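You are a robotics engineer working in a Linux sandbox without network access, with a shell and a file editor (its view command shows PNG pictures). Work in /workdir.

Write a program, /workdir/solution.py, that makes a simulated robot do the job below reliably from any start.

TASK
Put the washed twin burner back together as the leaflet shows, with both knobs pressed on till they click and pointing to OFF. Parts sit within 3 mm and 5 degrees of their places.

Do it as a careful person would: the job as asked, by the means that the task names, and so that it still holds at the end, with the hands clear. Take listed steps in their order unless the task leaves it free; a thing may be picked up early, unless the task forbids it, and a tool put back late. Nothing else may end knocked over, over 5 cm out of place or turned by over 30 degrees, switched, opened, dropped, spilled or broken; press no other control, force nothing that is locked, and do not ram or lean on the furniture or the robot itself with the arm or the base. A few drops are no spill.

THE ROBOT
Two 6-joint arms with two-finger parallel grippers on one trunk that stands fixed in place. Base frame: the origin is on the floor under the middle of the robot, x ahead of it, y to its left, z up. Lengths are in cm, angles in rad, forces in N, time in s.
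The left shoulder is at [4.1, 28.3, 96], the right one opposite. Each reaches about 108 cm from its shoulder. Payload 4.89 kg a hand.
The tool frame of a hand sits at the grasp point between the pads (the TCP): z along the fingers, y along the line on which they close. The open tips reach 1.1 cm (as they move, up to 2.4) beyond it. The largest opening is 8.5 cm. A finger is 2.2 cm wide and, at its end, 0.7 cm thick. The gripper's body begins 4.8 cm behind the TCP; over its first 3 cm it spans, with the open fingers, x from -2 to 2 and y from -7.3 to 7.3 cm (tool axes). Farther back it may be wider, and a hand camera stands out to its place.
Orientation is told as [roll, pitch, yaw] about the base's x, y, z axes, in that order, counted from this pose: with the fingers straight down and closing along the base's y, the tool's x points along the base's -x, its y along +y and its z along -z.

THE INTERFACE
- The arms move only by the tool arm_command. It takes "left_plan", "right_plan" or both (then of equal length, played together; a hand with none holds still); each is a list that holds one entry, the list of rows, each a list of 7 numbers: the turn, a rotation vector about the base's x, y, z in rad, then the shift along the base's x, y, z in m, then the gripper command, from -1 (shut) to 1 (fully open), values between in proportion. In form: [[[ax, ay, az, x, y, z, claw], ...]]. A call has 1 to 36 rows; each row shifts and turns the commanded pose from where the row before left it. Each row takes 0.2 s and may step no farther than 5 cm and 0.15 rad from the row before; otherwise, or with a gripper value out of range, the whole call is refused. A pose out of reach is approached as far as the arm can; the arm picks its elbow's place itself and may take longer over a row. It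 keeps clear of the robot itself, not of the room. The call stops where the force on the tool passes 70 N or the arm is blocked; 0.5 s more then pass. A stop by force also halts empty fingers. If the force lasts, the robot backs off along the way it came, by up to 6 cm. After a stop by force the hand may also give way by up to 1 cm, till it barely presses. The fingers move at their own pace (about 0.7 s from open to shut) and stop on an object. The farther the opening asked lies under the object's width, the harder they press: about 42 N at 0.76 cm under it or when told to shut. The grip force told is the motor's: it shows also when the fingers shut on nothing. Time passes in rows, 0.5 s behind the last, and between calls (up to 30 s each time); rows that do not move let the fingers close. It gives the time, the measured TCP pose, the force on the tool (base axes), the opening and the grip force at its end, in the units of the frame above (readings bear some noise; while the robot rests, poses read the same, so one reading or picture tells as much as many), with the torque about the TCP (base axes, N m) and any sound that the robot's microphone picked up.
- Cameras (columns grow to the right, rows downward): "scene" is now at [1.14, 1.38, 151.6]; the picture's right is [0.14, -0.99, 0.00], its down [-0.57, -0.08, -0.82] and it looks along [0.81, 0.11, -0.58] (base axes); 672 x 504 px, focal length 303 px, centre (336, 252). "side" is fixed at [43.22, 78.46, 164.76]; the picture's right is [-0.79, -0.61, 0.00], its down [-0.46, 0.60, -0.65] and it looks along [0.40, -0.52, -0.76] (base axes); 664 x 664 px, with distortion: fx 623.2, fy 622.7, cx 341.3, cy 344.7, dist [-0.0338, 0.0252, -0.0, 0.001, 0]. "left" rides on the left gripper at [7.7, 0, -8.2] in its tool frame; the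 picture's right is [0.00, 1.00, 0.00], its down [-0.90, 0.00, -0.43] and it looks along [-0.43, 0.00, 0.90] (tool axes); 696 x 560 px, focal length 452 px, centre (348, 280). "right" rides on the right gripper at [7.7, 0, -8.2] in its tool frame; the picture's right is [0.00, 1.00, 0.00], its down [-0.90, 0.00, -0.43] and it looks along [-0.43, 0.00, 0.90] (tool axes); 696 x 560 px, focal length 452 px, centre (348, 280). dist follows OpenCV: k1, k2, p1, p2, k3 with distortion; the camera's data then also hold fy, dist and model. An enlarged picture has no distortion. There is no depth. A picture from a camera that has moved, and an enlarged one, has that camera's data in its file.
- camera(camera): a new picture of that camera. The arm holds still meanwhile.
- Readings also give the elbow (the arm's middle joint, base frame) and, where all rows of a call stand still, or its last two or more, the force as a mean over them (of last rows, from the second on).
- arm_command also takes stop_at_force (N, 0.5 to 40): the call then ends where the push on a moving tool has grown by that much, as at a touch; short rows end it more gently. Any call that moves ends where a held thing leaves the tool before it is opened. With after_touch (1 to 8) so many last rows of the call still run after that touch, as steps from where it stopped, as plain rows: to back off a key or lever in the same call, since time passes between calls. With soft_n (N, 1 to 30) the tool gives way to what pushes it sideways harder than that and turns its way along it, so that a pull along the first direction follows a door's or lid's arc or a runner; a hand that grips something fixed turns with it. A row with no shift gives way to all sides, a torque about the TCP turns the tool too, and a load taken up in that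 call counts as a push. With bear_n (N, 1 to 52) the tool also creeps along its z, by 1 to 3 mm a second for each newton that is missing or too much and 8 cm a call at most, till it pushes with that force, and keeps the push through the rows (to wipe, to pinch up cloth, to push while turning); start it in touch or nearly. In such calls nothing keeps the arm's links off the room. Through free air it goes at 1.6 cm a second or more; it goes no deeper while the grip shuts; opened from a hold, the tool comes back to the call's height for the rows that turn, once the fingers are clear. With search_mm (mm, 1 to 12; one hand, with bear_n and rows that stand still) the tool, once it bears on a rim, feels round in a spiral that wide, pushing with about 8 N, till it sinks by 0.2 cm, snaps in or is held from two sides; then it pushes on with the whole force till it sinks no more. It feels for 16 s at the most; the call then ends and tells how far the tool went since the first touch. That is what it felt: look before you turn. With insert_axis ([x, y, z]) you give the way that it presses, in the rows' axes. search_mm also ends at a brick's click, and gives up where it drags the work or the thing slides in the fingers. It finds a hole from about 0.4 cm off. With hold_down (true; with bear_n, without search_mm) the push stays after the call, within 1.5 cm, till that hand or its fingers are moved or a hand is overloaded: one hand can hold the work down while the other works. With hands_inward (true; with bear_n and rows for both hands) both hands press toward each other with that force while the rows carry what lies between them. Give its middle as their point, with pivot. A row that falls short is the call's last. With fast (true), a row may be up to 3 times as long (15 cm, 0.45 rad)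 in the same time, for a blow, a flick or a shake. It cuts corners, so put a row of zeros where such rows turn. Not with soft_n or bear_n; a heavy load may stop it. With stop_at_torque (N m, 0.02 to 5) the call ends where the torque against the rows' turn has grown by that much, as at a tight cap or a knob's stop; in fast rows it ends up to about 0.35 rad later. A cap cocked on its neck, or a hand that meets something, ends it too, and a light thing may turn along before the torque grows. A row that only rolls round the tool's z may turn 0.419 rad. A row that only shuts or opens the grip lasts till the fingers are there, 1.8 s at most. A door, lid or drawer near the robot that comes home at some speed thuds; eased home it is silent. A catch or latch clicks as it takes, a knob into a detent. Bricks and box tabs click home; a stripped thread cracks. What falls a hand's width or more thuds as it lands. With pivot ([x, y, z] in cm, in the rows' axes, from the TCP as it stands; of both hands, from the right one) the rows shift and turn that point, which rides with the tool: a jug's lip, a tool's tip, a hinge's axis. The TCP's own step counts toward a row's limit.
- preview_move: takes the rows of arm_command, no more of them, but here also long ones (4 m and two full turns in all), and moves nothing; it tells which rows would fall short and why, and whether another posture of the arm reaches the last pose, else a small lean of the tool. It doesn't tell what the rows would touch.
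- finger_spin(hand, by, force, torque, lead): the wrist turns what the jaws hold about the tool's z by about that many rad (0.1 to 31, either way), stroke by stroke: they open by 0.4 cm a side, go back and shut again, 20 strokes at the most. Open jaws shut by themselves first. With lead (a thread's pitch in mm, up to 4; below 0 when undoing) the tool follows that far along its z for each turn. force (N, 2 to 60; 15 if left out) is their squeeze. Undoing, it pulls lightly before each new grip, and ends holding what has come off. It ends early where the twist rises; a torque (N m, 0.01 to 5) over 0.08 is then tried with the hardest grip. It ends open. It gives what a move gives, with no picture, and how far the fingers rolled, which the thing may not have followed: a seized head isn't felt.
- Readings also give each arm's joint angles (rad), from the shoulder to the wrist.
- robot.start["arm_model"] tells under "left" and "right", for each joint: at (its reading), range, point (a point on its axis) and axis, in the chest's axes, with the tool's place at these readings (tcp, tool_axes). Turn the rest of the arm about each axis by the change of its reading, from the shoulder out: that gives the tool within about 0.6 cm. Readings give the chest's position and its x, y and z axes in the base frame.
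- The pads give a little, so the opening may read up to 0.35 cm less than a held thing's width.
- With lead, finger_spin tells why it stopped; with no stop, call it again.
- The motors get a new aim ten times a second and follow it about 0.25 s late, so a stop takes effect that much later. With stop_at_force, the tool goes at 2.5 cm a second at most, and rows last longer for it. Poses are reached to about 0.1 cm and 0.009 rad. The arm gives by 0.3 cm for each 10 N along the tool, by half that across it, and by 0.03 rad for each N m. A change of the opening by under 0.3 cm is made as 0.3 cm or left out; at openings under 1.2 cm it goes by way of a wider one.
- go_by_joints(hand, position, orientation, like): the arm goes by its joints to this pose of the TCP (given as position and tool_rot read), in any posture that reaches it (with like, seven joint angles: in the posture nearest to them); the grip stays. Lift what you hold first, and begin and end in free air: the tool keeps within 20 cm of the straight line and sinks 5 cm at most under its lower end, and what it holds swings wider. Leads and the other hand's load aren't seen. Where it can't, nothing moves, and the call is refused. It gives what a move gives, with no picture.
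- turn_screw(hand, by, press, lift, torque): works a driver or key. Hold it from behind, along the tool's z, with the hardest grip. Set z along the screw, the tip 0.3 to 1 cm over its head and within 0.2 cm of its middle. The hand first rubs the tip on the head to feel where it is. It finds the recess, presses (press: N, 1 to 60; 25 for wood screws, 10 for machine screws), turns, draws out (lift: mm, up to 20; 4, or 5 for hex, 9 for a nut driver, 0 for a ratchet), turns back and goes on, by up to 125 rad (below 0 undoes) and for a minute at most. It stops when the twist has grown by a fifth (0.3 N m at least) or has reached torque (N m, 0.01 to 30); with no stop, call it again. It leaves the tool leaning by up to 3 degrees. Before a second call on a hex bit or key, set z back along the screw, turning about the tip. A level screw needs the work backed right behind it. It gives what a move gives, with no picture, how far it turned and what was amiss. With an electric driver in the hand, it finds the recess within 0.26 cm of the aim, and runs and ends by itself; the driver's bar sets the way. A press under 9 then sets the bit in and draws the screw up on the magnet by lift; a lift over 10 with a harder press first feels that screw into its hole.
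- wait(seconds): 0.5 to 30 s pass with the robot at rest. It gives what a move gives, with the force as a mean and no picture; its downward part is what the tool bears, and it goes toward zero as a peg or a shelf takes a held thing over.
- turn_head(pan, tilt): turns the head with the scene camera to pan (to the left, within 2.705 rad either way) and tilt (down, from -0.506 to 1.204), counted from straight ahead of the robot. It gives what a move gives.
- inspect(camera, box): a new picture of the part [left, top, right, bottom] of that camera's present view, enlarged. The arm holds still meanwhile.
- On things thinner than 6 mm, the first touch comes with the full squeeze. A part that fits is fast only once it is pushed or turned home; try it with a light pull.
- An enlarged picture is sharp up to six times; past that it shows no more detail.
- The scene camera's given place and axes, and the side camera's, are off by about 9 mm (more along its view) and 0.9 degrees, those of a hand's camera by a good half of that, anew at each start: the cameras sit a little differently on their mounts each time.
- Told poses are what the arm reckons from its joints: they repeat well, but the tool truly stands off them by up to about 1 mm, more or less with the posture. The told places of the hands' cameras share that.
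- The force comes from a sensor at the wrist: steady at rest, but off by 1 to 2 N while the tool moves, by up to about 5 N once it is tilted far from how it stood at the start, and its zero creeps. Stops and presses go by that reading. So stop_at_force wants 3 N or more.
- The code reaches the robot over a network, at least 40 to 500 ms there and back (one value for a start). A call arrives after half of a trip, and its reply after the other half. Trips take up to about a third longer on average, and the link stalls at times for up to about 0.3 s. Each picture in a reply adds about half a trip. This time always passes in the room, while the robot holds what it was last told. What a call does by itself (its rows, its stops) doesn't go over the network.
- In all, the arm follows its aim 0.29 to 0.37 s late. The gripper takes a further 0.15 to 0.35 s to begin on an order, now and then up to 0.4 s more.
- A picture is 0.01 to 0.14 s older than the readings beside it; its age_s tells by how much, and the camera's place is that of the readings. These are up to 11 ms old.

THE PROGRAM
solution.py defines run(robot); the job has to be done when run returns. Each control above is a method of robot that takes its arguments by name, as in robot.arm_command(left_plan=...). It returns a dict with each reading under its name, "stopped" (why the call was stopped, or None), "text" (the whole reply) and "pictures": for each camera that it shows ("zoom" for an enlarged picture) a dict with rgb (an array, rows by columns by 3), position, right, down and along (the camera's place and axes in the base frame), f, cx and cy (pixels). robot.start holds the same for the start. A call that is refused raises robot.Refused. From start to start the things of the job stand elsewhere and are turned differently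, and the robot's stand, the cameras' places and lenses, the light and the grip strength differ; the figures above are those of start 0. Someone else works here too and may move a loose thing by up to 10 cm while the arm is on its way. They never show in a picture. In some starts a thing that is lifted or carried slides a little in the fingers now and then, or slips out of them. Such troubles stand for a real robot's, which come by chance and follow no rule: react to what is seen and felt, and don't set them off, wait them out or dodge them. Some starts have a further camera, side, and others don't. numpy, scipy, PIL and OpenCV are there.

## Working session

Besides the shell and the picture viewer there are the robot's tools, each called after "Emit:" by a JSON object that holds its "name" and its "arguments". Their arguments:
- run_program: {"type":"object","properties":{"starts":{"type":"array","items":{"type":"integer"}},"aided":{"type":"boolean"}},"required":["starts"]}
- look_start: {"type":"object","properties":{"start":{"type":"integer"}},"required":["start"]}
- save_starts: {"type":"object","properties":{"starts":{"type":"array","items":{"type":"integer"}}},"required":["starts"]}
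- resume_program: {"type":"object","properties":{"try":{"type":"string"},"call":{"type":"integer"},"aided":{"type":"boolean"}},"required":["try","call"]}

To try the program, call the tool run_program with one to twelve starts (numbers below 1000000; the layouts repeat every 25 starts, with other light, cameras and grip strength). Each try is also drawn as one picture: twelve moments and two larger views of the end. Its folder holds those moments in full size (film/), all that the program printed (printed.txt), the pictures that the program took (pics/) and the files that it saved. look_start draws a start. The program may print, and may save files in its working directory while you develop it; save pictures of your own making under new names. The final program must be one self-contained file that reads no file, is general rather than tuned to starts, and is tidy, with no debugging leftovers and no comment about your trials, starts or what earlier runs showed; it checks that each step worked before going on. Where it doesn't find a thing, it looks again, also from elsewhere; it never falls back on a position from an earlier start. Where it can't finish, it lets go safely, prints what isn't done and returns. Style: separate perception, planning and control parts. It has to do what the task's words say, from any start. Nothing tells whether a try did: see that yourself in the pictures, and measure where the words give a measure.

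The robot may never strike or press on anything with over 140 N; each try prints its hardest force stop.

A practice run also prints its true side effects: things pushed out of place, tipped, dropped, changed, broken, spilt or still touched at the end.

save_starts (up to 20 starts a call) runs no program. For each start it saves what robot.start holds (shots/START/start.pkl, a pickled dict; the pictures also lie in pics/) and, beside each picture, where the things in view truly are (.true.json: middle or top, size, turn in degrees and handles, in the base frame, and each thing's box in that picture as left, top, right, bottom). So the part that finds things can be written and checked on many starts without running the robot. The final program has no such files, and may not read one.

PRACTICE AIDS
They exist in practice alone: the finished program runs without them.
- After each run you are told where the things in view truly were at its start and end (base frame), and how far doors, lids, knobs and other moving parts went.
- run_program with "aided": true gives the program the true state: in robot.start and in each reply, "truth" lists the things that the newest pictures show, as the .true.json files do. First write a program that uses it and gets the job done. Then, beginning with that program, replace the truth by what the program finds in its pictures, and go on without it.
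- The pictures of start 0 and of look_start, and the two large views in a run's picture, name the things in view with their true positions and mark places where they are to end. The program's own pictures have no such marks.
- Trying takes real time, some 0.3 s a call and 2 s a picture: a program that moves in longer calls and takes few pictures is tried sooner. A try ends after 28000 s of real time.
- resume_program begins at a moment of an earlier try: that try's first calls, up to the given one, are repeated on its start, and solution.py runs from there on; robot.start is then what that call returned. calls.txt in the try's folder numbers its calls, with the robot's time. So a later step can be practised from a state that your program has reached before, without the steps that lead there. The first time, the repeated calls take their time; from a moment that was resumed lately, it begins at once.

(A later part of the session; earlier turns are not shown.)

```bash
cd /workdir; cat dev/src/b_shapes.py
```

```text
# ======================================================================================================
# Shapes of the burner, its parts and the gripper
# ======================================================================================================


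@dataclass
class Tube:
    """An upright solid ring; a cylinder where the inner radius is zero."""
    inner: float
    outer: float
    bottom: float
    top: float
    x: float = 0.0
    y: float = 0.0

    def blocks(self, points, eye, slack):
        rays = eye - points
        rise = np.where(np.abs(rays[:, 2]) < 1e-6, 1e-6, rays[:, 2])
        a, b = (self.bottom + slack - points[:, 2]) / rise, (self.top - slack - points[:, 2]) / rise
        enter, leave = np.clip(np.minimum(a, b), 0, 1), np.clip(np.maximum(a, b), 0, 1)
        start, run = points[:, :2] - (self.x, self.y), rays[:, :2]
        nearest = np.clip(-(start * run).sum(1) / ((run * run).sum(1) + 1e-12), enter, leave)
        radii = [np.linalg.norm(start + t[:, None] * run, axis=1) for t in (nearest, enter, leave)]
        in_wall = np.maximum(radii[1], radii[2]) > self.inner + slack if self.inner else True
        return (leave > enter) & (radii[0] < self.outer - slack) & in_wall

    def surface(self, spacing):
        radii = np.linspace(self.inner, self.outer, int(math.ceil((self.outer - self.inner) / spacing)) + 1)
        return np.vstack([circle_points(r, z, int(2 * math.pi * r / spacing) + 3, self.x, self.y)
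                          for r in radii for z in (self.bottom, self.top)])


@dataclass
class Block:
    """A solid box, turned about the shape's axis."""
    low: tuple
    high: tuple
    yaw: float = 0.0

    def blocks(self, points, eye, slack):
        axes = about_z(self.yaw)
        start, rays = points @ axes, (eye - points) @ axes
        rays = np.where(np.abs(rays) < 1e-6, 1e-6, rays)
        a, b = (np.add(self.low, slack) - start) / rays, (np.subtract(self.high, slack) - start) / rays
        return np.minimum(np.maximum(a, b).min(1), 1) > np.maximum(np.minimum(a, b).max(1), 0)

    def surface(self, spacing):
        return box_surface(self.low, self.high, spacing) @ about_z(self.yaw).T


class Shape:
    """A rigid thing: solids that hide and collide, and edges that show in a picture.

    The origin is at the bottom of its axis. It looks the same after a turn by 2 pi / symmetry (0: any turn).
    Its first solid is the widest. rims: (radius, z) of circular edges round the axis; dashed: such edges with gaps,
    used while its turn is not known; lines: polylines; rods: cylinders seen in outline.
    """

    def __init__(self, name, solids, rims=(), dashed=(), lines=(), rods=(), symmetry=1, colour=None, spacing=0.25):
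        self.name, self.solids, self.rods, self.symmetry, self.colour = name, solids, rods, symmetry, colour
        self.waist = solids[0]
        self.keyed = symmetry in (1, 4)
        rims, dashed = ([self._along(loop(r, z, max(16, int(2 * math.pi * r / spacing))), math.inf) for r, z in circles]
                        for circles in (rims, dashed))
        self._round_edges = rims + dashed
        self._edges = rims + [self._along(np.asarray(line, float), spacing) for line in lines]
        self.skin = np.vstack([solid.surface(0.25) for solid in solids])
        self.hull = np.vstack([solid.surface(0.9) for solid in solids])
        self.radius = np.linalg.norm(self.skin[:, :2], axis=1).max()
        self.small = self.radius < 6.0

    @property
    def middle(self):
        return np.array([0.0, 0.0, (self.waist.bottom + self.waist.top) / 2])

    @property
    def core(self):
        """Points inside the widest solid, which show the part's colour from any side."""
        return circle_points(max((self.waist.inner + self.waist.outer) / 2, self.waist.outer - 0.9), self.middle[2], 24)

    @staticmethod
    def _along(line, spacing):
        points, tangents = [], []
        for a, b in zip(line[:-1], line[1:]):
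            count = max(1, round(np.linalg.norm(b - a) / spacing))
            points += [a + (b - a) * (i + 0.5) / count for i in range(count)]
            tangents += [unit(b - a)] * count
        return np.array(points), np.array(tangents)

    def turns(self):
        """Turns about its axis that make no difference to how it is held or seated."""
        return np.linspace(0, 2 * math.pi, self.symmetry if self.keyed else 72, endpoint=False)

    def hides(self, points, eye, slack=0.04):
        hidden = np.zeros(len(points), bool)
        for solid in self.solids:
            hidden |= solid.blocks(points, eye, slack)
        return hidden

    def outline(self, eye, rims_only=False):
        """The edge points, with their tangents, that show from the eye (all in the shape's frame)."""
        pieces = list(self._round_edges if rims_only else self._edges)
        for rod in self.rods:
            dx, dy = eye[0] - rod.x, eye[1] - rod.y
            if math.hypot(dx, dy) > 0.12 * abs(eye[2]) + rod.outer:
                for side in (-1, 1):
                    angle = math.atan2(dy, dx) + side * math.acos(rod.outer / math.hypot(dx, dy))
                    x, y = rod.x + rod.outer * math.cos(angle), rod.y + rod.outer * math.sin(angle)
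                    pieces.append(self._along(np.array([(x, y, rod.bottom), (x, y, rod.top)]), 0.25))
        points, tangents = (np.vstack(column) for column in zip(*pieces))
        shown = ~self.hides(points, eye)
        return points[shown], tangents[shown]


def loop(radius, z, count, x=0.0, y=0.0):
    """A closed polyline whose sides touch the circle at their middles."""
    corners = circle_points(radius / math.cos(math.pi / count), z, count, x, y)
    return np.vstack([corners, corners[:1]])


def rectangle(x0, x1, half_width, z, yaw=0.0):
    corners = [(x0, -half_width), (x1, -half_width), (x1, half_width), (x0, half_width), (x0, -half_width)]
    return np.array([(x, y, z) for x, y in corners]) @ about_z(yaw).T


COLOURS = TABLE_COLOUR, BLACK, GREY, BLUE, BRASS = range(5)
BURNER_HEIGHT = 7.0
WELLS = {"large": (-11.2, 2.7), "small": (11.2, 2.7)}
WELL_RADIUS = 5.96
SPINDLES = [(-4.5, -8.9), (4.5, -8.9)]
PIN_OFFSET = 3.7


def burner_shape():
    """Its frame lies on the top plate, x along the length, y to the rear."""
    solids = [Block((-22, -12.5, -BURNER_HEIGHT), (22, 12.5, -1.2)),
              Block((-22, -12.5, -1.2), (22, -3.3, 0)), Block((-22, 8.7, -1.2), (22, 12.5, 0))]
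    solids += [Block((x0, -3.3, -1.2), (x1, 8.7, 0)) for x0, x1 in ((-22, -17.2), (-5.2, 5.2), (17.2, 22))]
    lines, rods = [rectangle(-22, 22, 12.5, 0)], []
    for x, y in WELLS.values():
        well = loop(5.93, 0, 20) @ about_z(math.pi / 20).T + (x, y, 0)
        lines += [well, loop(1.8, -0.4, 28, x, y), loop(0.78, 0.85, 20, x, y), loop(0.99, 0.85, 20, x, y)]
        rods.append(Tube(0, 0.25, -0.2, 2.3, x, y + PIN_OFFSET))
        solids += [Tube(6.05, 8.5, -1.2, 0, x, y), Tube(0, 1.8, -1.2, -0.4, x, y), Tube(0, 1.15, -0.4, 0.75, x, y),
                   Tube(0, 0.25, -1.2, 2.4, x, y + PIN_OFFSET)]
    for x, y in SPINDLES:
        lines += [loop(0.9, 0.3, 28, x, y), loop(0.2, 1.58, 10, x, y)]
        rods.append(Tube(0, 0.3, 0.4, 1.45, x, y))
        solids += [Tube(0, 0.9, 0, 0.3, x, y), Tube(0, 0.3, 0.3, 1.55, x, y)]
    return Shape("burner", solids, lines=lines, rods=rods, spacing=0.8)


def pan_shape():
    solids = [Tube(5.62, 7.4, 1.1, 1.35), Tube(7.19, 7.4, 1.1, 2.1), Tube(5.4, 5.7, 0.3, 1.1), Tube(4.67, 5.4, 0, 0.25)]
    return Shape("drip pan", solids, rims=[(7.4, 2.1), (7.19, 2.1), (7.4, 1.1), (4.67, 0.25), (4.67, 0), (5.62, 1.35)],
                 symmetry=0, colour=BLUE, spacing=0.5)


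def head_shape(size, radius):
    boss = radius - 0.82
    solids = [Tube(1.27, radius, 0.95, 2.2), Tube(1.27, 1.8, 0, 0.95), Tube(1.27, boss - 0.04, 2.2, 2.8),
              Tube(0.415, 0.78, 1.0, 1.6, PIN_OFFSET), Block((radius - 0.1, -0.37, 1.0), (3.1, 0.37, 1.55))]
    rims = [(radius, 2.2), (radius, 0.95), (1.27, 2.8), (1.8, 0), (1.27, 0)] + ([(boss - 0.08, 2.8)] if boss > 1.7 else [])
    eye = [loop(0.77, 1.58, 24, PIN_OFFSET), loop(0.415, 1.6, 16, PIN_OFFSET), loop(0.77, 1.0, 24, PIN_OFFSET)]
    return Shape(f"{size} burner head", solids, rims=rims, lines=eye, colour=GREY)


def ring_shape(size, radius, teeth):
    inner = radius - 0.72
    tops = [rectangle(inner, radius - 0.02, 0.14, 1.3, 2 * math.pi * k / teeth) for k in range(teeth)]
    return Shape(f"{size} flame ring", [Tube(inner, radius, 0, 1.3)], rims=[(radius, 0), (inner, 0)],
                 dashed=[(radius - 0.02, 1.3), (inner, 1.3)], lines=tops, symmetry=teeth, colour=BRASS, spacing=0.35)


def cap_shape(size, radius):
    solids = [Tube(0, radius, 0.6, 1.37), Tube(0, radius - 0.85, 0, 0.6)]
    return Shape(f"{size} burner cap", solids, rims=[(radius - 0.02, 1.37), (radius, 0.6), (radius - 0.85, 0)],
                 symmetry=0, colour=BLACK)


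def stand_shape():
    solids, lines = [Tube(7.6, 8.3, 0, 0.9)], []
    for yaw in np.arange(4) * math.pi / 2:
        solids += [Block((4.0, -0.3, 3.8), (8.35, 0.3, 4.8), yaw), Block((7.5, -0.3, 0.9), (8.3, 0.3, 3.8), yaw)]
        lines.append(rectangle(4.0, 8.33, 0.29, 4.78, yaw))
    return Shape("pan stand", solids, rims=[(8.3, 0.9), (8.3, 0), (7.6, 0.9), (7.6, 0)], lines=lines, symmetry=4,
                 colour=BLACK, spacing=0.5)


def knob_shape():
    """Its white mark points along x."""
    solids = [Tube(0, 1.8, 0, 1.25), Block((-1.8, -0.5, 1.25), (1.8, 0.5, 2.75))]
    mark, bar = rectangle(0.4, 1.58, 0.16, 2.83), rectangle(-1.76, 1.76, 0.47, 2.73)
    return Shape("knob", solids, rims=[(1.8, 1.25), (1.8, 0), (0.33, 0)], lines=[mark, bar], colour=BLACK, spacing=0.12)


BURNER, PAN, STAND, KNOB = burner_shape(), pan_shape(), stand_shape(), knob_shape()
RADII = {"large": 2.9, "small": 2.2}
HEADS = {size: head_shape(size, radius) for size, radius in RADII.items()}
RINGS = {size: ring_shape(size, RADII[size], teeth) for size, teeth in (("large", 30), ("small", 24))}
CAPS = {size: cap_shape(size, radius) for size, radius in RADII.items()}


@dataclass(eq=False)
class Thing:
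    shape: Shape
    pose: Pose

    @property
    def middle(self):
        return self.pose.apply(self.shape.middle)


@dataclass(eq=False)
class Seat:
    """Where a part belongs (in the burner's frame), and the seat of the part that centres it."""
    shape: Shape
    place: Pose
    guide: "Seat" = None
    part: Thing = None
    attempts: int = 0

    def holds(self, part, burner):
        """Whether the part sits here, with the burner at this pose."""
        offset = (burner @ self.place).inverse() @ part.pose
        turn = wrap(offset.yaw, 2 * math.pi / self.shape.symmetry) if self.shape.keyed else 0.0
        return (part.shape is self.shape and np.linalg.norm(offset.p[:2]) < 0.25 and abs(offset.p[2]) < 0.28
                and offset.lean < 0.06 and abs(turn) < 0.065)


def leaflet_steps():
    """The pairs of seats, in the leaflet's order."""
    rear = math.pi / 2
    pans = {s: Seat(PAN, Pose.level(*WELLS[s], -1.17)) for s in WELLS}
    heads = {s: Seat(HEADS[s], Pose.level(*WELLS[s], -0.4, rear)) for s in WELLS}
    rings = {s: Seat(RINGS[s], Pose.level(*WELLS[s], 1.8), heads[s]) for s in WELLS}
    caps = {s: Seat(CAPS[s], Pose.level(*WELLS[s], 2.5), rings[s]) for s in WELLS}
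    stands = {s: Seat(STAND, Pose.level(*WELLS[s], 0.0, math.pi / 4), pans[s]) for s in WELLS}
    knobs = [Seat(KNOB, Pose.level(x, y, 0.3, rear)) for x, y in SPINDLES]
    return [list(step.values()) for step in (pans, heads, rings, caps, stands)] + [knobs]


FULL_GAP = 8.53
FINGER_HALF_WIDTH = 1.1
CAMERA_PLACE, CAMERA_AXIS = np.array([7.7, 0.0, -8.2]), np.array([-0.43, 0.0, 0.903])


def tip_depth(gap):
    """How far the fingertips reach beyond the TCP; they swing forward as they close."""
    return math.sqrt(5.75 ** 2 - (3.7 - (FULL_GAP - gap) / 2) ** 2) - 3.3


def finger_boxes(gap, side):
    """Pad, finger, link and knuckle on one side, as pairs of opposite corners in the tool frame."""
    y, tip = gap / 2, tip_depth(gap)
    return [((-FINGER_HALF_WIDTH, side * y, tip - 3.8), (FINGER_HALF_WIDTH, side * (y + 0.7), tip)),
            ((-0.75, side * (y + 0.7), tip - 4.2), (0.75, side * (y + 1.35), tip - 0.65)),
            ((-2.0, side * (y + 0.4), tip - 6.0), (2.0, side * (y + 1.6), tip - 3.7)),
            ((-1.4, side * (y + 0.7), tip - 6.5), (1.4, side * (y + 3.15), tip - 4.3))]


def body_boxes(gap):
    """Palm, couplers, motor, connector, camera and wrist."""
    half = max(6.2, gap / 2 + 3.15)
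    return [((-2.0, -4.2, -9.5), (2.0, 4.2, -4.8)), ((-1.4, -half, -9.7), (1.4, half, -4.8)),
            ((-3.75, -3.75, -16.0), (3.75, 3.75, -9.5)),
            ((-5.5, -1.5, -12.3), (-3.3, 1.5, -8.0)), ((6.3, -1.7, -11.5), (9.8, 1.7, -7.8)),
            ((-6.0, -6.0, -20.0), (6.0, 6.0, -16.0))]
```

```bash
cd /workdir; sed -n 1,420p dev/src/c_perception.py
```

```text
# ======================================================================================================
# Perception: pictures, model fitting, camera calibration and the search for things
# ======================================================================================================


class Grid:
    """A level raster over the space in front of the robot."""

    def __init__(self, low, high, pitch):
        self.low, self.pitch = np.array(low, float), pitch
        self.xy = np.stack(np.meshgrid(*(np.arange(a, b, pitch) for a, b in zip(low, high)), indexing="ij"), -1)
        self.shape = self.xy.shape[:2]

    def at_height(self, z):
        return np.dstack([self.xy, np.full(self.shape, z)])

    def cells(self, points):
        index = np.rint((points[..., :2] - self.low) / self.pitch).astype(int)
        return np.clip(index[..., 0], 0, self.shape[0] - 1), np.clip(index[..., 1], 0, self.shape[1] - 1)

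    def within(self, place, distance):
        return np.linalg.norm(self.xy - place[:2], axis=2) < distance

    def disc(self, radius, inner=-1.0):
        half = int(math.ceil(radius / self.pitch))
        distance = np.hypot(*np.mgrid[-half:half + 1, -half:half + 1]) * self.pitch
        return ((distance <= radius + self.pitch / 4) & (distance > inner)).astype(np.uint8)

    def peaks(self, values, count, apart):
        """The places of the highest finite values that lie this far apart."""
        values, found = values.copy(), []
        while len(found) < count and np.isfinite(values.max()):
            found.append(self.xy[np.unravel_index(values.argmax(), self.shape)])
            values[self.within(found[-1], apart)] = -np.inf
        return found


TABLE_GRID = Grid((35, -85), (140, 100), 0.25)
USUAL_TABLE_HEIGHT = 75.0


class World:
    """What is known of the scene, and the tool poses at which a step has failed."""

    def __init__(self):
        self.table = USUAL_TABLE_HEIGHT
        self.burner = None
        self.parts = []
        self.tabletop = np.zeros(TABLE_GRID.shape, bool)
        self.clutter = np.zeros(TABLE_GRID.shape)
        self.failures = []

    def things(self, *without):
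        return [thing for thing in [self.burner] + self.parts if thing not in without]

    def heights(self, *without):
        """The height of the known things, and of the table between them, over each cell."""
        heights = np.full(TABLE_GRID.shape, self.table, np.float32)
        for thing in self.things(*without):
            points = thing.pose.apply(thing.shape.skin)
            np.maximum.at(heights, TABLE_GRID.cells(points), points[:, 2].astype(np.float32))
        return cv2.morphologyEx(heights, cv2.MORPH_CLOSE, TABLE_GRID.disc(0.25))


def clearance(points, heights):
    return (points[..., 2] - heights[TABLE_GRID.cells(points)]).min(-1)


def nearby(things, place, distance):
    return [thing for thing in things if np.linalg.norm(thing.pose.p - place) < thing.shape.radius + distance]


def told_pose(picture):
    u, _, vt = np.linalg.svd(np.stack([picture["right"], picture["down"], picture["along"]], 1))
    return Pose(u @ vt, picture["position"])


class Camera:
    """A hand's camera: its told mount in the tool frame, the correction of that, and how it renders colours."""

    def __init__(self, picture, tool):
        self.mount = tool.inverse() @ told_pose(picture)
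        self.correction = Pose()
        self.steel = self.tabletop = None


class View:
    """One picture of a hand's camera."""

    def __init__(self, picture, camera, gap):
        self.camera, self.told, self.gap = camera, told_pose(picture), gap
        self.tool = self.told @ camera.mount.inverse()
        self.focal, self.centre = picture["f"], np.array([picture["cx"], picture["cy"]]) - 0.5
        self.image = cv2.GaussianBlur(np.asarray(picture["rgb"], np.float32), (0, 0), 0.7)
        self.free = self._free_pixels()
        gx, gy = (cv2.Sobel(self.image, cv2.CV_32F, *order, scale=0.125) for order in ((1, 0), (0, 1)))
        energy = (gx * gx + gy * gy).sum(2)
        self.noise = max(0.8, math.sqrt(np.median(energy[self.free])))
        directions = np.dstack([(gx * gx - gy * gy).sum(2), 2 * (gx * gy).sum(2)])
        crest = np.maximum(np.sqrt(energy) - cv2.GaussianBlur(np.sqrt(energy), (0, 0), 2.0), 0.0) ** 2
        self._edge_fields = {0: directions * (self.free * crest / (crest + self.noise ** 2) / (energy + 1e-6))[..., None]}

    @property
    def pose(self):
        return self.told @ self.camera.correction

    def project(self, points):
        local = self.pose.local(points)
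        return local[..., :2] / np.maximum(local[..., 2:], 1.0) * self.focal + self.centre

    def scale_at(self, point):
        """Pixels per cm."""
        return self.focal / max(5.0, self.pose.local(point)[2])

    def _free_pixels(self):
        """Where the picture shows neither the fingers nor its own border."""
        taken = np.ones(self.image.shape[:2], np.uint8)
        taken[1:-1, 1:-1] = 0
        for side in (-1, 1):
            boxes = [self.project(self.tool.apply(box_surface(*box, 99))) for box in finger_boxes(self.gap, side)]
            for group in (boxes[:2], boxes[2:]):
                cv2.fillConvexPoly(taken, cv2.convexHull(np.rint(np.vstack(group)).astype(np.int32)), 1)
        return cv2.dilate(taken, np.ones((9, 9), np.uint8)) == 0

    def sample(self, layer, pixels):
        """The layer's values at these pixels; beyond the picture, those of its border."""
        index = np.rint(pixels).astype(int)
        return layer[np.clip(index[..., 1], 0, layer.shape[0] - 1), np.clip(index[..., 0], 0, layer.shape[1] - 1)]

    def shows(self, points, hiders):
        """Which of the points lie in the picture with nothing known in front of them."""
        shown = self.sample(self.free, self.project(points))
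        for other in hiders:
            local, eye = other.pose.local(points[shown]), other.pose.local(self.pose.p)
            hidden = np.linalg.norm(np.cross(unit(eye - local), local), axis=1) < other.shape.radius + 3.0
            hidden[hidden] = other.shape.hides(local[hidden], eye, -0.03)
            shown[shown] = ~hidden
        return shown

    def tints(self):
        """For each pixel the logarithms of red over green, of blue over green and of green."""
        red, green, blue = cv2.split(np.log(cv2.GaussianBlur(self.image, (0, 0), 0.9) + 4.0))
        return np.dstack([red - green, blue - green, green])

    def colours(self):
        tints, green = self.tints(), (self.camera.tabletop - self.camera.steel)[:2]
        hue, light = tints[..., :2] - self.camera.steel[:2], tints[..., 2] - self.camera.tabletop[2]
        tests = {BRASS: (hue[..., 1] < -0.25) & (hue[..., 0] > 0.0), BLUE: hue[..., 1] - hue[..., 0] > 0.13,
                 TABLE_COLOUR: (hue @ green > 0.5 * green @ green) & (light > -1.0), BLACK: light < -0.6}
        return np.select(list(tests.values()), list(tests), GREY).astype(np.uint8)

    def edge_field(self, blur):
        """The directions of sharp edges as doubled-angle vectors of about unit length, spread over this many pixels."""
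        level = max(0, round(2 * math.log2(max(blur, 1.0))))
        if level not in self._edge_fields:
            sigma = 2 ** (level / 2)
            self._edge_fields[level] = cv2.GaussianBlur(self._edge_fields[0], (0, 0), sigma) * math.hypot(1, sigma / 1.1)
        return self._edge_fields[level]

    def outline(self, shape, pose, hiders=(), rims_only=False):
        """The shape's edge points that show here (in its own frame), their pixels and their normals."""
        points, tangents = shape.outline(pose.local(self.pose.p), rims_only)
        placed = pose.apply(points)
        pixels, shown = self.project(placed), self.shows(placed, nearby(hiders, pose.p, shape.radius + 12.0))
        along = unit(self.project(pose.apply(points + 0.01 * tangents)) - pixels)
        return points[shown], pixels[shown], (along[:, ::-1] * (-1, 1))[shown]

    def edges_across(self, pixels, normals, reach):
        """Along each normal, the offset and the strength (in units of noise) of the likeliest edge."""
        steps = np.arange(-reach - 1.5, reach + 1.51, 0.5)
        lines = pixels[:, None] + steps[:, None] * normals[:, None]
        profile = sum(cv2.remap(self.image, (lines + k * normals[:, None, ::-1] * (-1, 1)).astype(np.float32), None,
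                                cv2.INTER_CUBIC) for k in (-1, 0, 1)) / 3
        slope = np.linalg.norm(profile[:, 2:] - profile[:, :-2], axis=2) / self.noise
        before, at, after = slope[:, :-2], slope[:, 1:-1], slope[:, 2:]
        peak = (at >= after) & (at > before) & self.sample(self.free, lines[:, 2:-2])
        merit = peak * np.sqrt(at) * np.exp(-0.5 * (steps[2:-2] / (0.6 * reach)) ** 2)
        best = (np.arange(len(pixels)), merit.argmax(1))
        a, b, c = before[best], at[best], after[best]
        return steps[2:-2][best[1]] + 0.25 * (a - c) / np.minimum(a - 2 * b + c, -1e-6), b * (merit[best] > 0)


class Match:
    """The edges of a picture that lie near a shape's outline."""

    def __init__(self, view, shape, pose, reach, hiders=(), rims_only=False):
        self.view = view
        self.points, pixels, self.normals = view.outline(shape, pose, hiders, rims_only)
        reach = max(2.0, reach * view.scale_at(pose.p))
        offsets, strength = view.edges_across(pixels, self.normals, reach) if len(pixels) else (np.zeros(0), np.zeros(0))
        self.found = pixels + offsets[:, None] * self.normals
        self.weights = np.clip((strength - 2.0) / 8.0, 0, 1)
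        self.softness = max(0.6, reach / 4)
        self.hits = int(((np.abs(offsets) < 1.0 + 0.02 * view.scale_at(pose.p)) & (strength > 2.5)).sum())

    def equations(self, pose):
        """Weighted residuals, and their derivatives by the shape's pose and by the camera's correction."""
        camera = self.view.pose
        placed = pose.apply(self.points)
        local = camera.local(placed)
        errors = ((self.view.project(placed) - self.found) * self.normals).sum(1)
        slant = (self.normals * local[:, :2]).sum(1) / local[:, 2]
        pull = np.column_stack([self.normals, -slant]) * (self.view.focal / local[:, 2:])
        outer = pull @ camera.R.T
        by_pose = np.hstack([outer, np.cross(placed - pose.p, outer)])
        by_camera = -np.hstack([pull, np.cross(local, pull)])
        root = np.sqrt(self.weights / (1 + (errors / self.softness) ** 2)) / 2.0
        return errors * root, by_pose * root[:, None], by_camera * root[:, None]


@dataclass
class Fit:
    """A fitted pose, the share of the outline that lies on edges, and the number of outline points in view."""
    pose: Pose
    support: float
    seen: int


def best_fit(fits):
    return max(fits, key=lambda found: found.support, default=Fit(Pose(), 0.0, 0))


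def leeway(shift, turn, axes=np.eye(3)):
    """The weight of a pose's prior, from the spreads expected along and about these axes."""
    frame = np.kron(np.eye(2), axes)
    return frame @ np.diag(np.concatenate([shift, turn]) ** -2.0) @ frame.T


def upright(height=0.05, yaw=0.2):
    return leeway((1.0, 1.0, height), (0.001, 0.001, yaw))


LOOSE = leeway((1.0, 1.0, 0.4), (0.12, 0.12, 0.12))


def fit(shape, guess, views, prior, hiders=(), reaches=(0.3, 0.15, 0.07), rims_only=False, camera=None):
    """Moves the shape until its outline lies on the pictures' edges; given a camera, corrects that as well."""
    pose = guess
    camera_prior = leeway((0.4, 0.4, 0.6), (0.012, 0.012, 0.012)) if camera else np.eye(6)
    for reach in reaches:
        matches = [Match(view, shape, pose, reach, hiders, rims_only) for view in views]
        for _ in range(4):
            errors, by_pose, by_camera = (np.concatenate(c) for c in zip(*(m.equations(pose) for m in matches)))
            slopes = np.hstack([by_pose, by_camera * (camera is not None)])
            weight = np.block([[prior, np.zeros((6, 6))], [np.zeros((6, 6)), camera_prior]])
            drift = np.concatenate([pose.step_from(guess), (camera.correction if camera else Pose()).step_from(Pose())])
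            step = -np.linalg.solve(slopes.T @ slopes + weight, slopes.T @ errors + weight @ drift)
            pose = pose.nudged(step[:6])
            if camera:
                camera.correction = camera.correction @ Pose().nudged(step[6:])
    matches = [Match(view, shape, pose, 0.07, hiders, rims_only) for view in views]
    seen = sum(len(m.points) for m in matches)
    return Fit(pose, sum(m.hits for m in matches) / max(seen, 1), seen)


def edge_scores(shape, pose, shifts, views, blur, hiders=(), rims_only=False):
    """How well the outline lies on edges of its own direction at each shift of the pose, from 0 to about 1."""
    total, count = np.zeros(len(shifts)), 0
    for view in views:
        points, _, normals = view.outline(shape, pose, hiders, rims_only)
        doubled = np.column_stack([normals[:, 0] ** 2 - normals[:, 1] ** 2, 2 * normals[:, 0] * normals[:, 1]])
        field = view.edge_field(blur * view.scale_at(pose.p))
        total += (view.sample(field, view.project(pose.apply(points) + shifts[:, None])) * doubled).sum((1, 2))
        count += len(points)
    return total / max(count, 20)


def level_shifts(extent, step):
    steps = np.arange(-round(extent / step), round(extent / step) + 1) * step
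    shifts = np.array([(x, y, 0.0) for x in steps for y in steps])
    return shifts[np.linalg.norm(shifts, axis=1) <= extent + step / 2]


def best_turn(shape, pose, views, hiders, any_turn=False):
    """The pose, turned about the part's own axis to where its whole outline fits best."""
    if not shape.symmetry:
        return pose
    span, near = math.pi / shape.symmetry if any_turn or not shape.keyed else 0.3, level_shifts(0.25, 0.08)
    angles = np.linspace(-span, span, 2 * int(math.ceil(span * shape.radius / 0.15)) + 1)
    scores = np.array([edge_scores(shape, pose.turned(angle), near, views, 0.05, hiders) for angle in angles])
    turn, shift = np.unravel_index(scores.argmax(), scores.shape)
    return pose.turned(angles[turn]).shifted(near[shift])


def rough_scores(shape, pose, shifts, views, blur, hiders=()):
    """How well the rims and the colour of a part agree with the pictures at each shift of the pose."""
    share, count = colour_share(pose.apply(shape.core) + shifts[:, None], shape.colour, views, [])
    coloured = (share * count).sum(1) / np.maximum(count.sum(1), 8)
    return (0.15 + edge_scores(shape, pose, shifts, views, blur, hiders, rims_only=True)) * (0.2 + 0.8 * coloured ** 2)


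def locate(shape, guess, views, extent, hiders=(), any_turn=False):
    """Finds a part that lies as guessed, within this distance of the guess."""
    prior = upright() if abs(guess.R[2, 2]) > 0.9999 else leeway((1.0, 1.0, 0.15), (0.05, 0.05, 0.1))
    shifts = level_shifts(extent, 0.12)
    pose = guess.shifted(shifts[rough_scores(shape, guess, shifts, views, 0.08, hiders).argmax()])
    return fit(shape, best_turn(shape, pose, views, hiders, any_turn), views, prior, hiders, reaches=(0.2, 0.1, 0.07))


def examine(shape, guess, views, hiders):
    """A free fit from close by, whose support is lessened where the part's colour is missing."""
    found = fit(shape, guess, views, LOOSE, hiders, (0.2, 0.1, 0.07))
    share, count = colour_share(found.pose.apply(shape.core), shape.colour, views, hiders)
    coloured = (share * count).sum() / max(count.sum(), 8)
    return Fit(found.pose, found.support * min(1.0, found.seen / 60, 0.2 + 1.1 * coloured), found.seen)


def in_sight(part, views, hiders):
    """Whether enough of the part shows to tell if it is there."""
    return np.mean([view.shows(part.pose.apply(part.shape.core), hiders) for view in views]) > 0.55


def find_burner(views, table):
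    """Looks for two wells the right distance apart and fits the burner to the best such pair."""
    grid, spacing = Grid((55, -50), (125, 65), 0.6), math.dist(*WELLS.values())
    candidates = []
    for top in table + BURNER_HEIGHT + np.array([-3.0, 0.0, 3.0]):
        rim = circle_points(WELL_RADIUS, top, 36)
        scores = np.zeros(grid.shape)
        for view in views:
            pixels = view.project(grid.at_height(0.0)[:, :, None] + rim)
            along = unit(np.roll(pixels, 1, 2) - np.roll(pixels, -1, 2))
            field = view.sample(view.edge_field(3.0), pixels)
            scores += (field[..., 0] * (along[..., 1] ** 2 - along[..., 0] ** 2) - 2 * field[..., 1] * along.prod(-1)).mean(2)
        for a, b in itertools.permutations(grid.peaks(scores, 8, 4.0), 2):
            if abs(math.dist(a, b) - spacing) < 2.5:
                pose = Pose.level(*(a + b) / 2, top, math.atan2(b[1] - a[1], b[0] - a[0]))
                pose = pose.shifted(pose.R @ (0.0, -WELLS["large"][1], 0.0))
                candidates.append((edge_scores(BURNER, pose, np.zeros((1, 3)), views, 0.5)[0], pose))
    return best_fit(fit(BURNER, pose, views, upright(3.0), reaches=(2.0, 1.2, 0.6, 0.4))
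                    for _, pose in sorted(candidates, key=lambda c: -c[0])[:4])


def calibrate(camera, views, burner):
    """Corrects the camera's mount until all its views agree on the burner."""
    return fit(BURNER, burner, views, upright(3.0), reaches=(1.5, 1.0, 0.6, 0.3, 0.15, 0.08), camera=camera)


def learn_colours(camera, views, world):
    """Notes how the steel of the burner and the table round it look to this camera."""
    plate = world.burner.pose.apply([(x, y, 0.1) for x in range(-20, 21, 2) for y in (-11, -6, -5, 11)])
    table = world.burner.pose.apply([(x, y, -BURNER_HEIGHT) for x in range(-30, 31, 2) for y in range(-20, 17, 2)])
    camera.steel, camera.tabletop = (
        np.median(np.vstack([view.sample(view.tints(), view.project(points[view.shows(points, [world.burner])]))
                             for view in views]), 0) for points in (plate, table))


def colour_share(points, colour, views, hiders):
    """For each point, the share of the views showing it in which it has this colour, and how many those are."""
    hits, count = np.zeros(points.shape[:-1], np.float32), np.zeros(points.shape[:-1], np.float32)
    for view in views:
        shown = view.shows(points, hiders)
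        hits[shown] += view.sample(view.colours, view.project(points[shown])) == colour
        count += shown
    return hits / np.maximum(count, 1), count


def map_table(world, views):
    """Finds the table's extent, and how tall whatever else stands on it can be."""
    share, count = colour_share(TABLE_GRID.at_height(world.table), TABLE_COLOUR, views, world.things())
    bare = cv2.morphologyEx((share > 0.3).astype(np.uint8), cv2.MORPH_OPEN, TABLE_GRID.disc(2.0))
    extent = cv2.fillConvexPoly(np.zeros_like(bare), cv2.convexHull(cv2.findNonZero(bare)), 1)
    covered = cv2.morphologyEx(extent & (share <= 0.3) & (count > 0), cv2.MORPH_OPEN, TABLE_GRID.disc(0.75)) > 0
    world.tabletop, world.clutter = extent > 0, np.zeros(TABLE_GRID.shape)
    for height in np.arange(2.0, 31.0, 2.0):
        world.clutter[covered] = height
        points = TABLE_GRID.at_height(world.table + height)[covered]
        covered[covered] = colour_share(points, TABLE_COLOUR, views, [])[0] == 0


UPRIGHT, UPSIDE_DOWN = np.eye(3), rotation([math.pi, 0.0, 0.0])


def leaning_attitudes(shape):
    leans = (7, 14, 22, 32, 45, 60, 75, 90, 110, 131, 150, 165) if shape.small else (4, 8, 13, 19, 26, 35, 45, 60, 75)
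    return [about_z(azimuth) @ rotation([lean, 0.0, 0.0]) for lean in np.radians(leans)
            for azimuth in np.linspace(0, 2 * math.pi, int(8 + 12 * math.sin(lean)), endpoint=False)]


class Search:
    """The search for a part that lies anywhere and anyhow, on the table or on other things."""
    CERTAIN, CONVINCING, PLAUSIBLE = 0.7, 0.55, 0.35

    def __init__(self, shape, views, world, *without):
        self.shape, self.views, self.world, self.others = shape, views, world, world.things(*without)
        heights, disc = world.heights(*without), TABLE_GRID.disc(0.35)
        self.lowest, self.highest = cv2.erode(heights, disc), cv2.dilate(heights, disc)
        self.ground = cv2.morphologyEx(heights, cv2.MORPH_OPEN, TABLE_GRID.disc(1.0))

    def likely_places(self, region, count):
        """Where a spot of the part's size and colour, not owed to a known part, stands out from what is round it."""
        waist, share = self.shape.waist, np.zeros(TABLE_GRID.shape, np.float32)
        alike = [thing for thing in self.others if thing.shape.colour == self.shape.colour]
        wider = cv2.dilate(region.astype(np.uint8), np.ones((1 + 8 * int(waist.outer + 2),) * 2, np.uint8)) > 0
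        for thing in alike:
            wider[TABLE_GRID.cells(thing.pose.apply(thing.shape.skin))] = False
        points = np.dstack([TABLE_GRID.xy, self.ground + 0.8])[wider]
        share[wider] = colour_share(points, self.shape.colour, self.views, [self.world.burner] + alike)[0]
        body = TABLE_GRID.disc(waist.outer, waist.inner - 0.3)
        surround = TABLE_GRID.disc(waist.outer + 1.8, waist.outer + 0.6)
        inside, outside = (cv2.filter2D(share, -1, kernel / kernel.sum()) for kernel in (body, surround))
        return TABLE_GRID.peaks(np.where(region & (inside - outside > 0.08), inside - outside, -np.inf), count, waist.outer)

    def views_of(self, place, count=3):
        """The views that show most of the place, the nearer ones first."""
        centre = np.append(place[:2], self.ground[TABLE_GRID.cells(place)] + 1.0)
        points = centre + circle_points(self.shape.waist.outer, 0.0, 16)
        merits = [view.shows(points, [self.world.burner]).mean() ** 2 * view.scale_at(centre) for view in self.views]
        return [self.views[i] for i in np.argsort(merits)[::-1][:count] if merits[i] > 0]

    def guesses(self, place, extent, attitudes):
        """For each attitude, the resting pose near the place in which the rims lie best on edges: (score, pose)."""
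        shape, views = self.shape, self.views_of(place)
        step = 0.14 + 0.04 * shape.radius if len(attitudes) <= 2 else 0.2 + 0.07 * shape.radius
        for attitude in attitudes:
            pose, shifts = Pose(attitude, np.append(place, 0.0) - attitude @ shape.middle), level_shifts(extent, step)
            sunk = -clearance(pose.apply(shape.hull[::3]) + shifts[:, None], self.lowest)
            shifts[:, 2] = sunk
```

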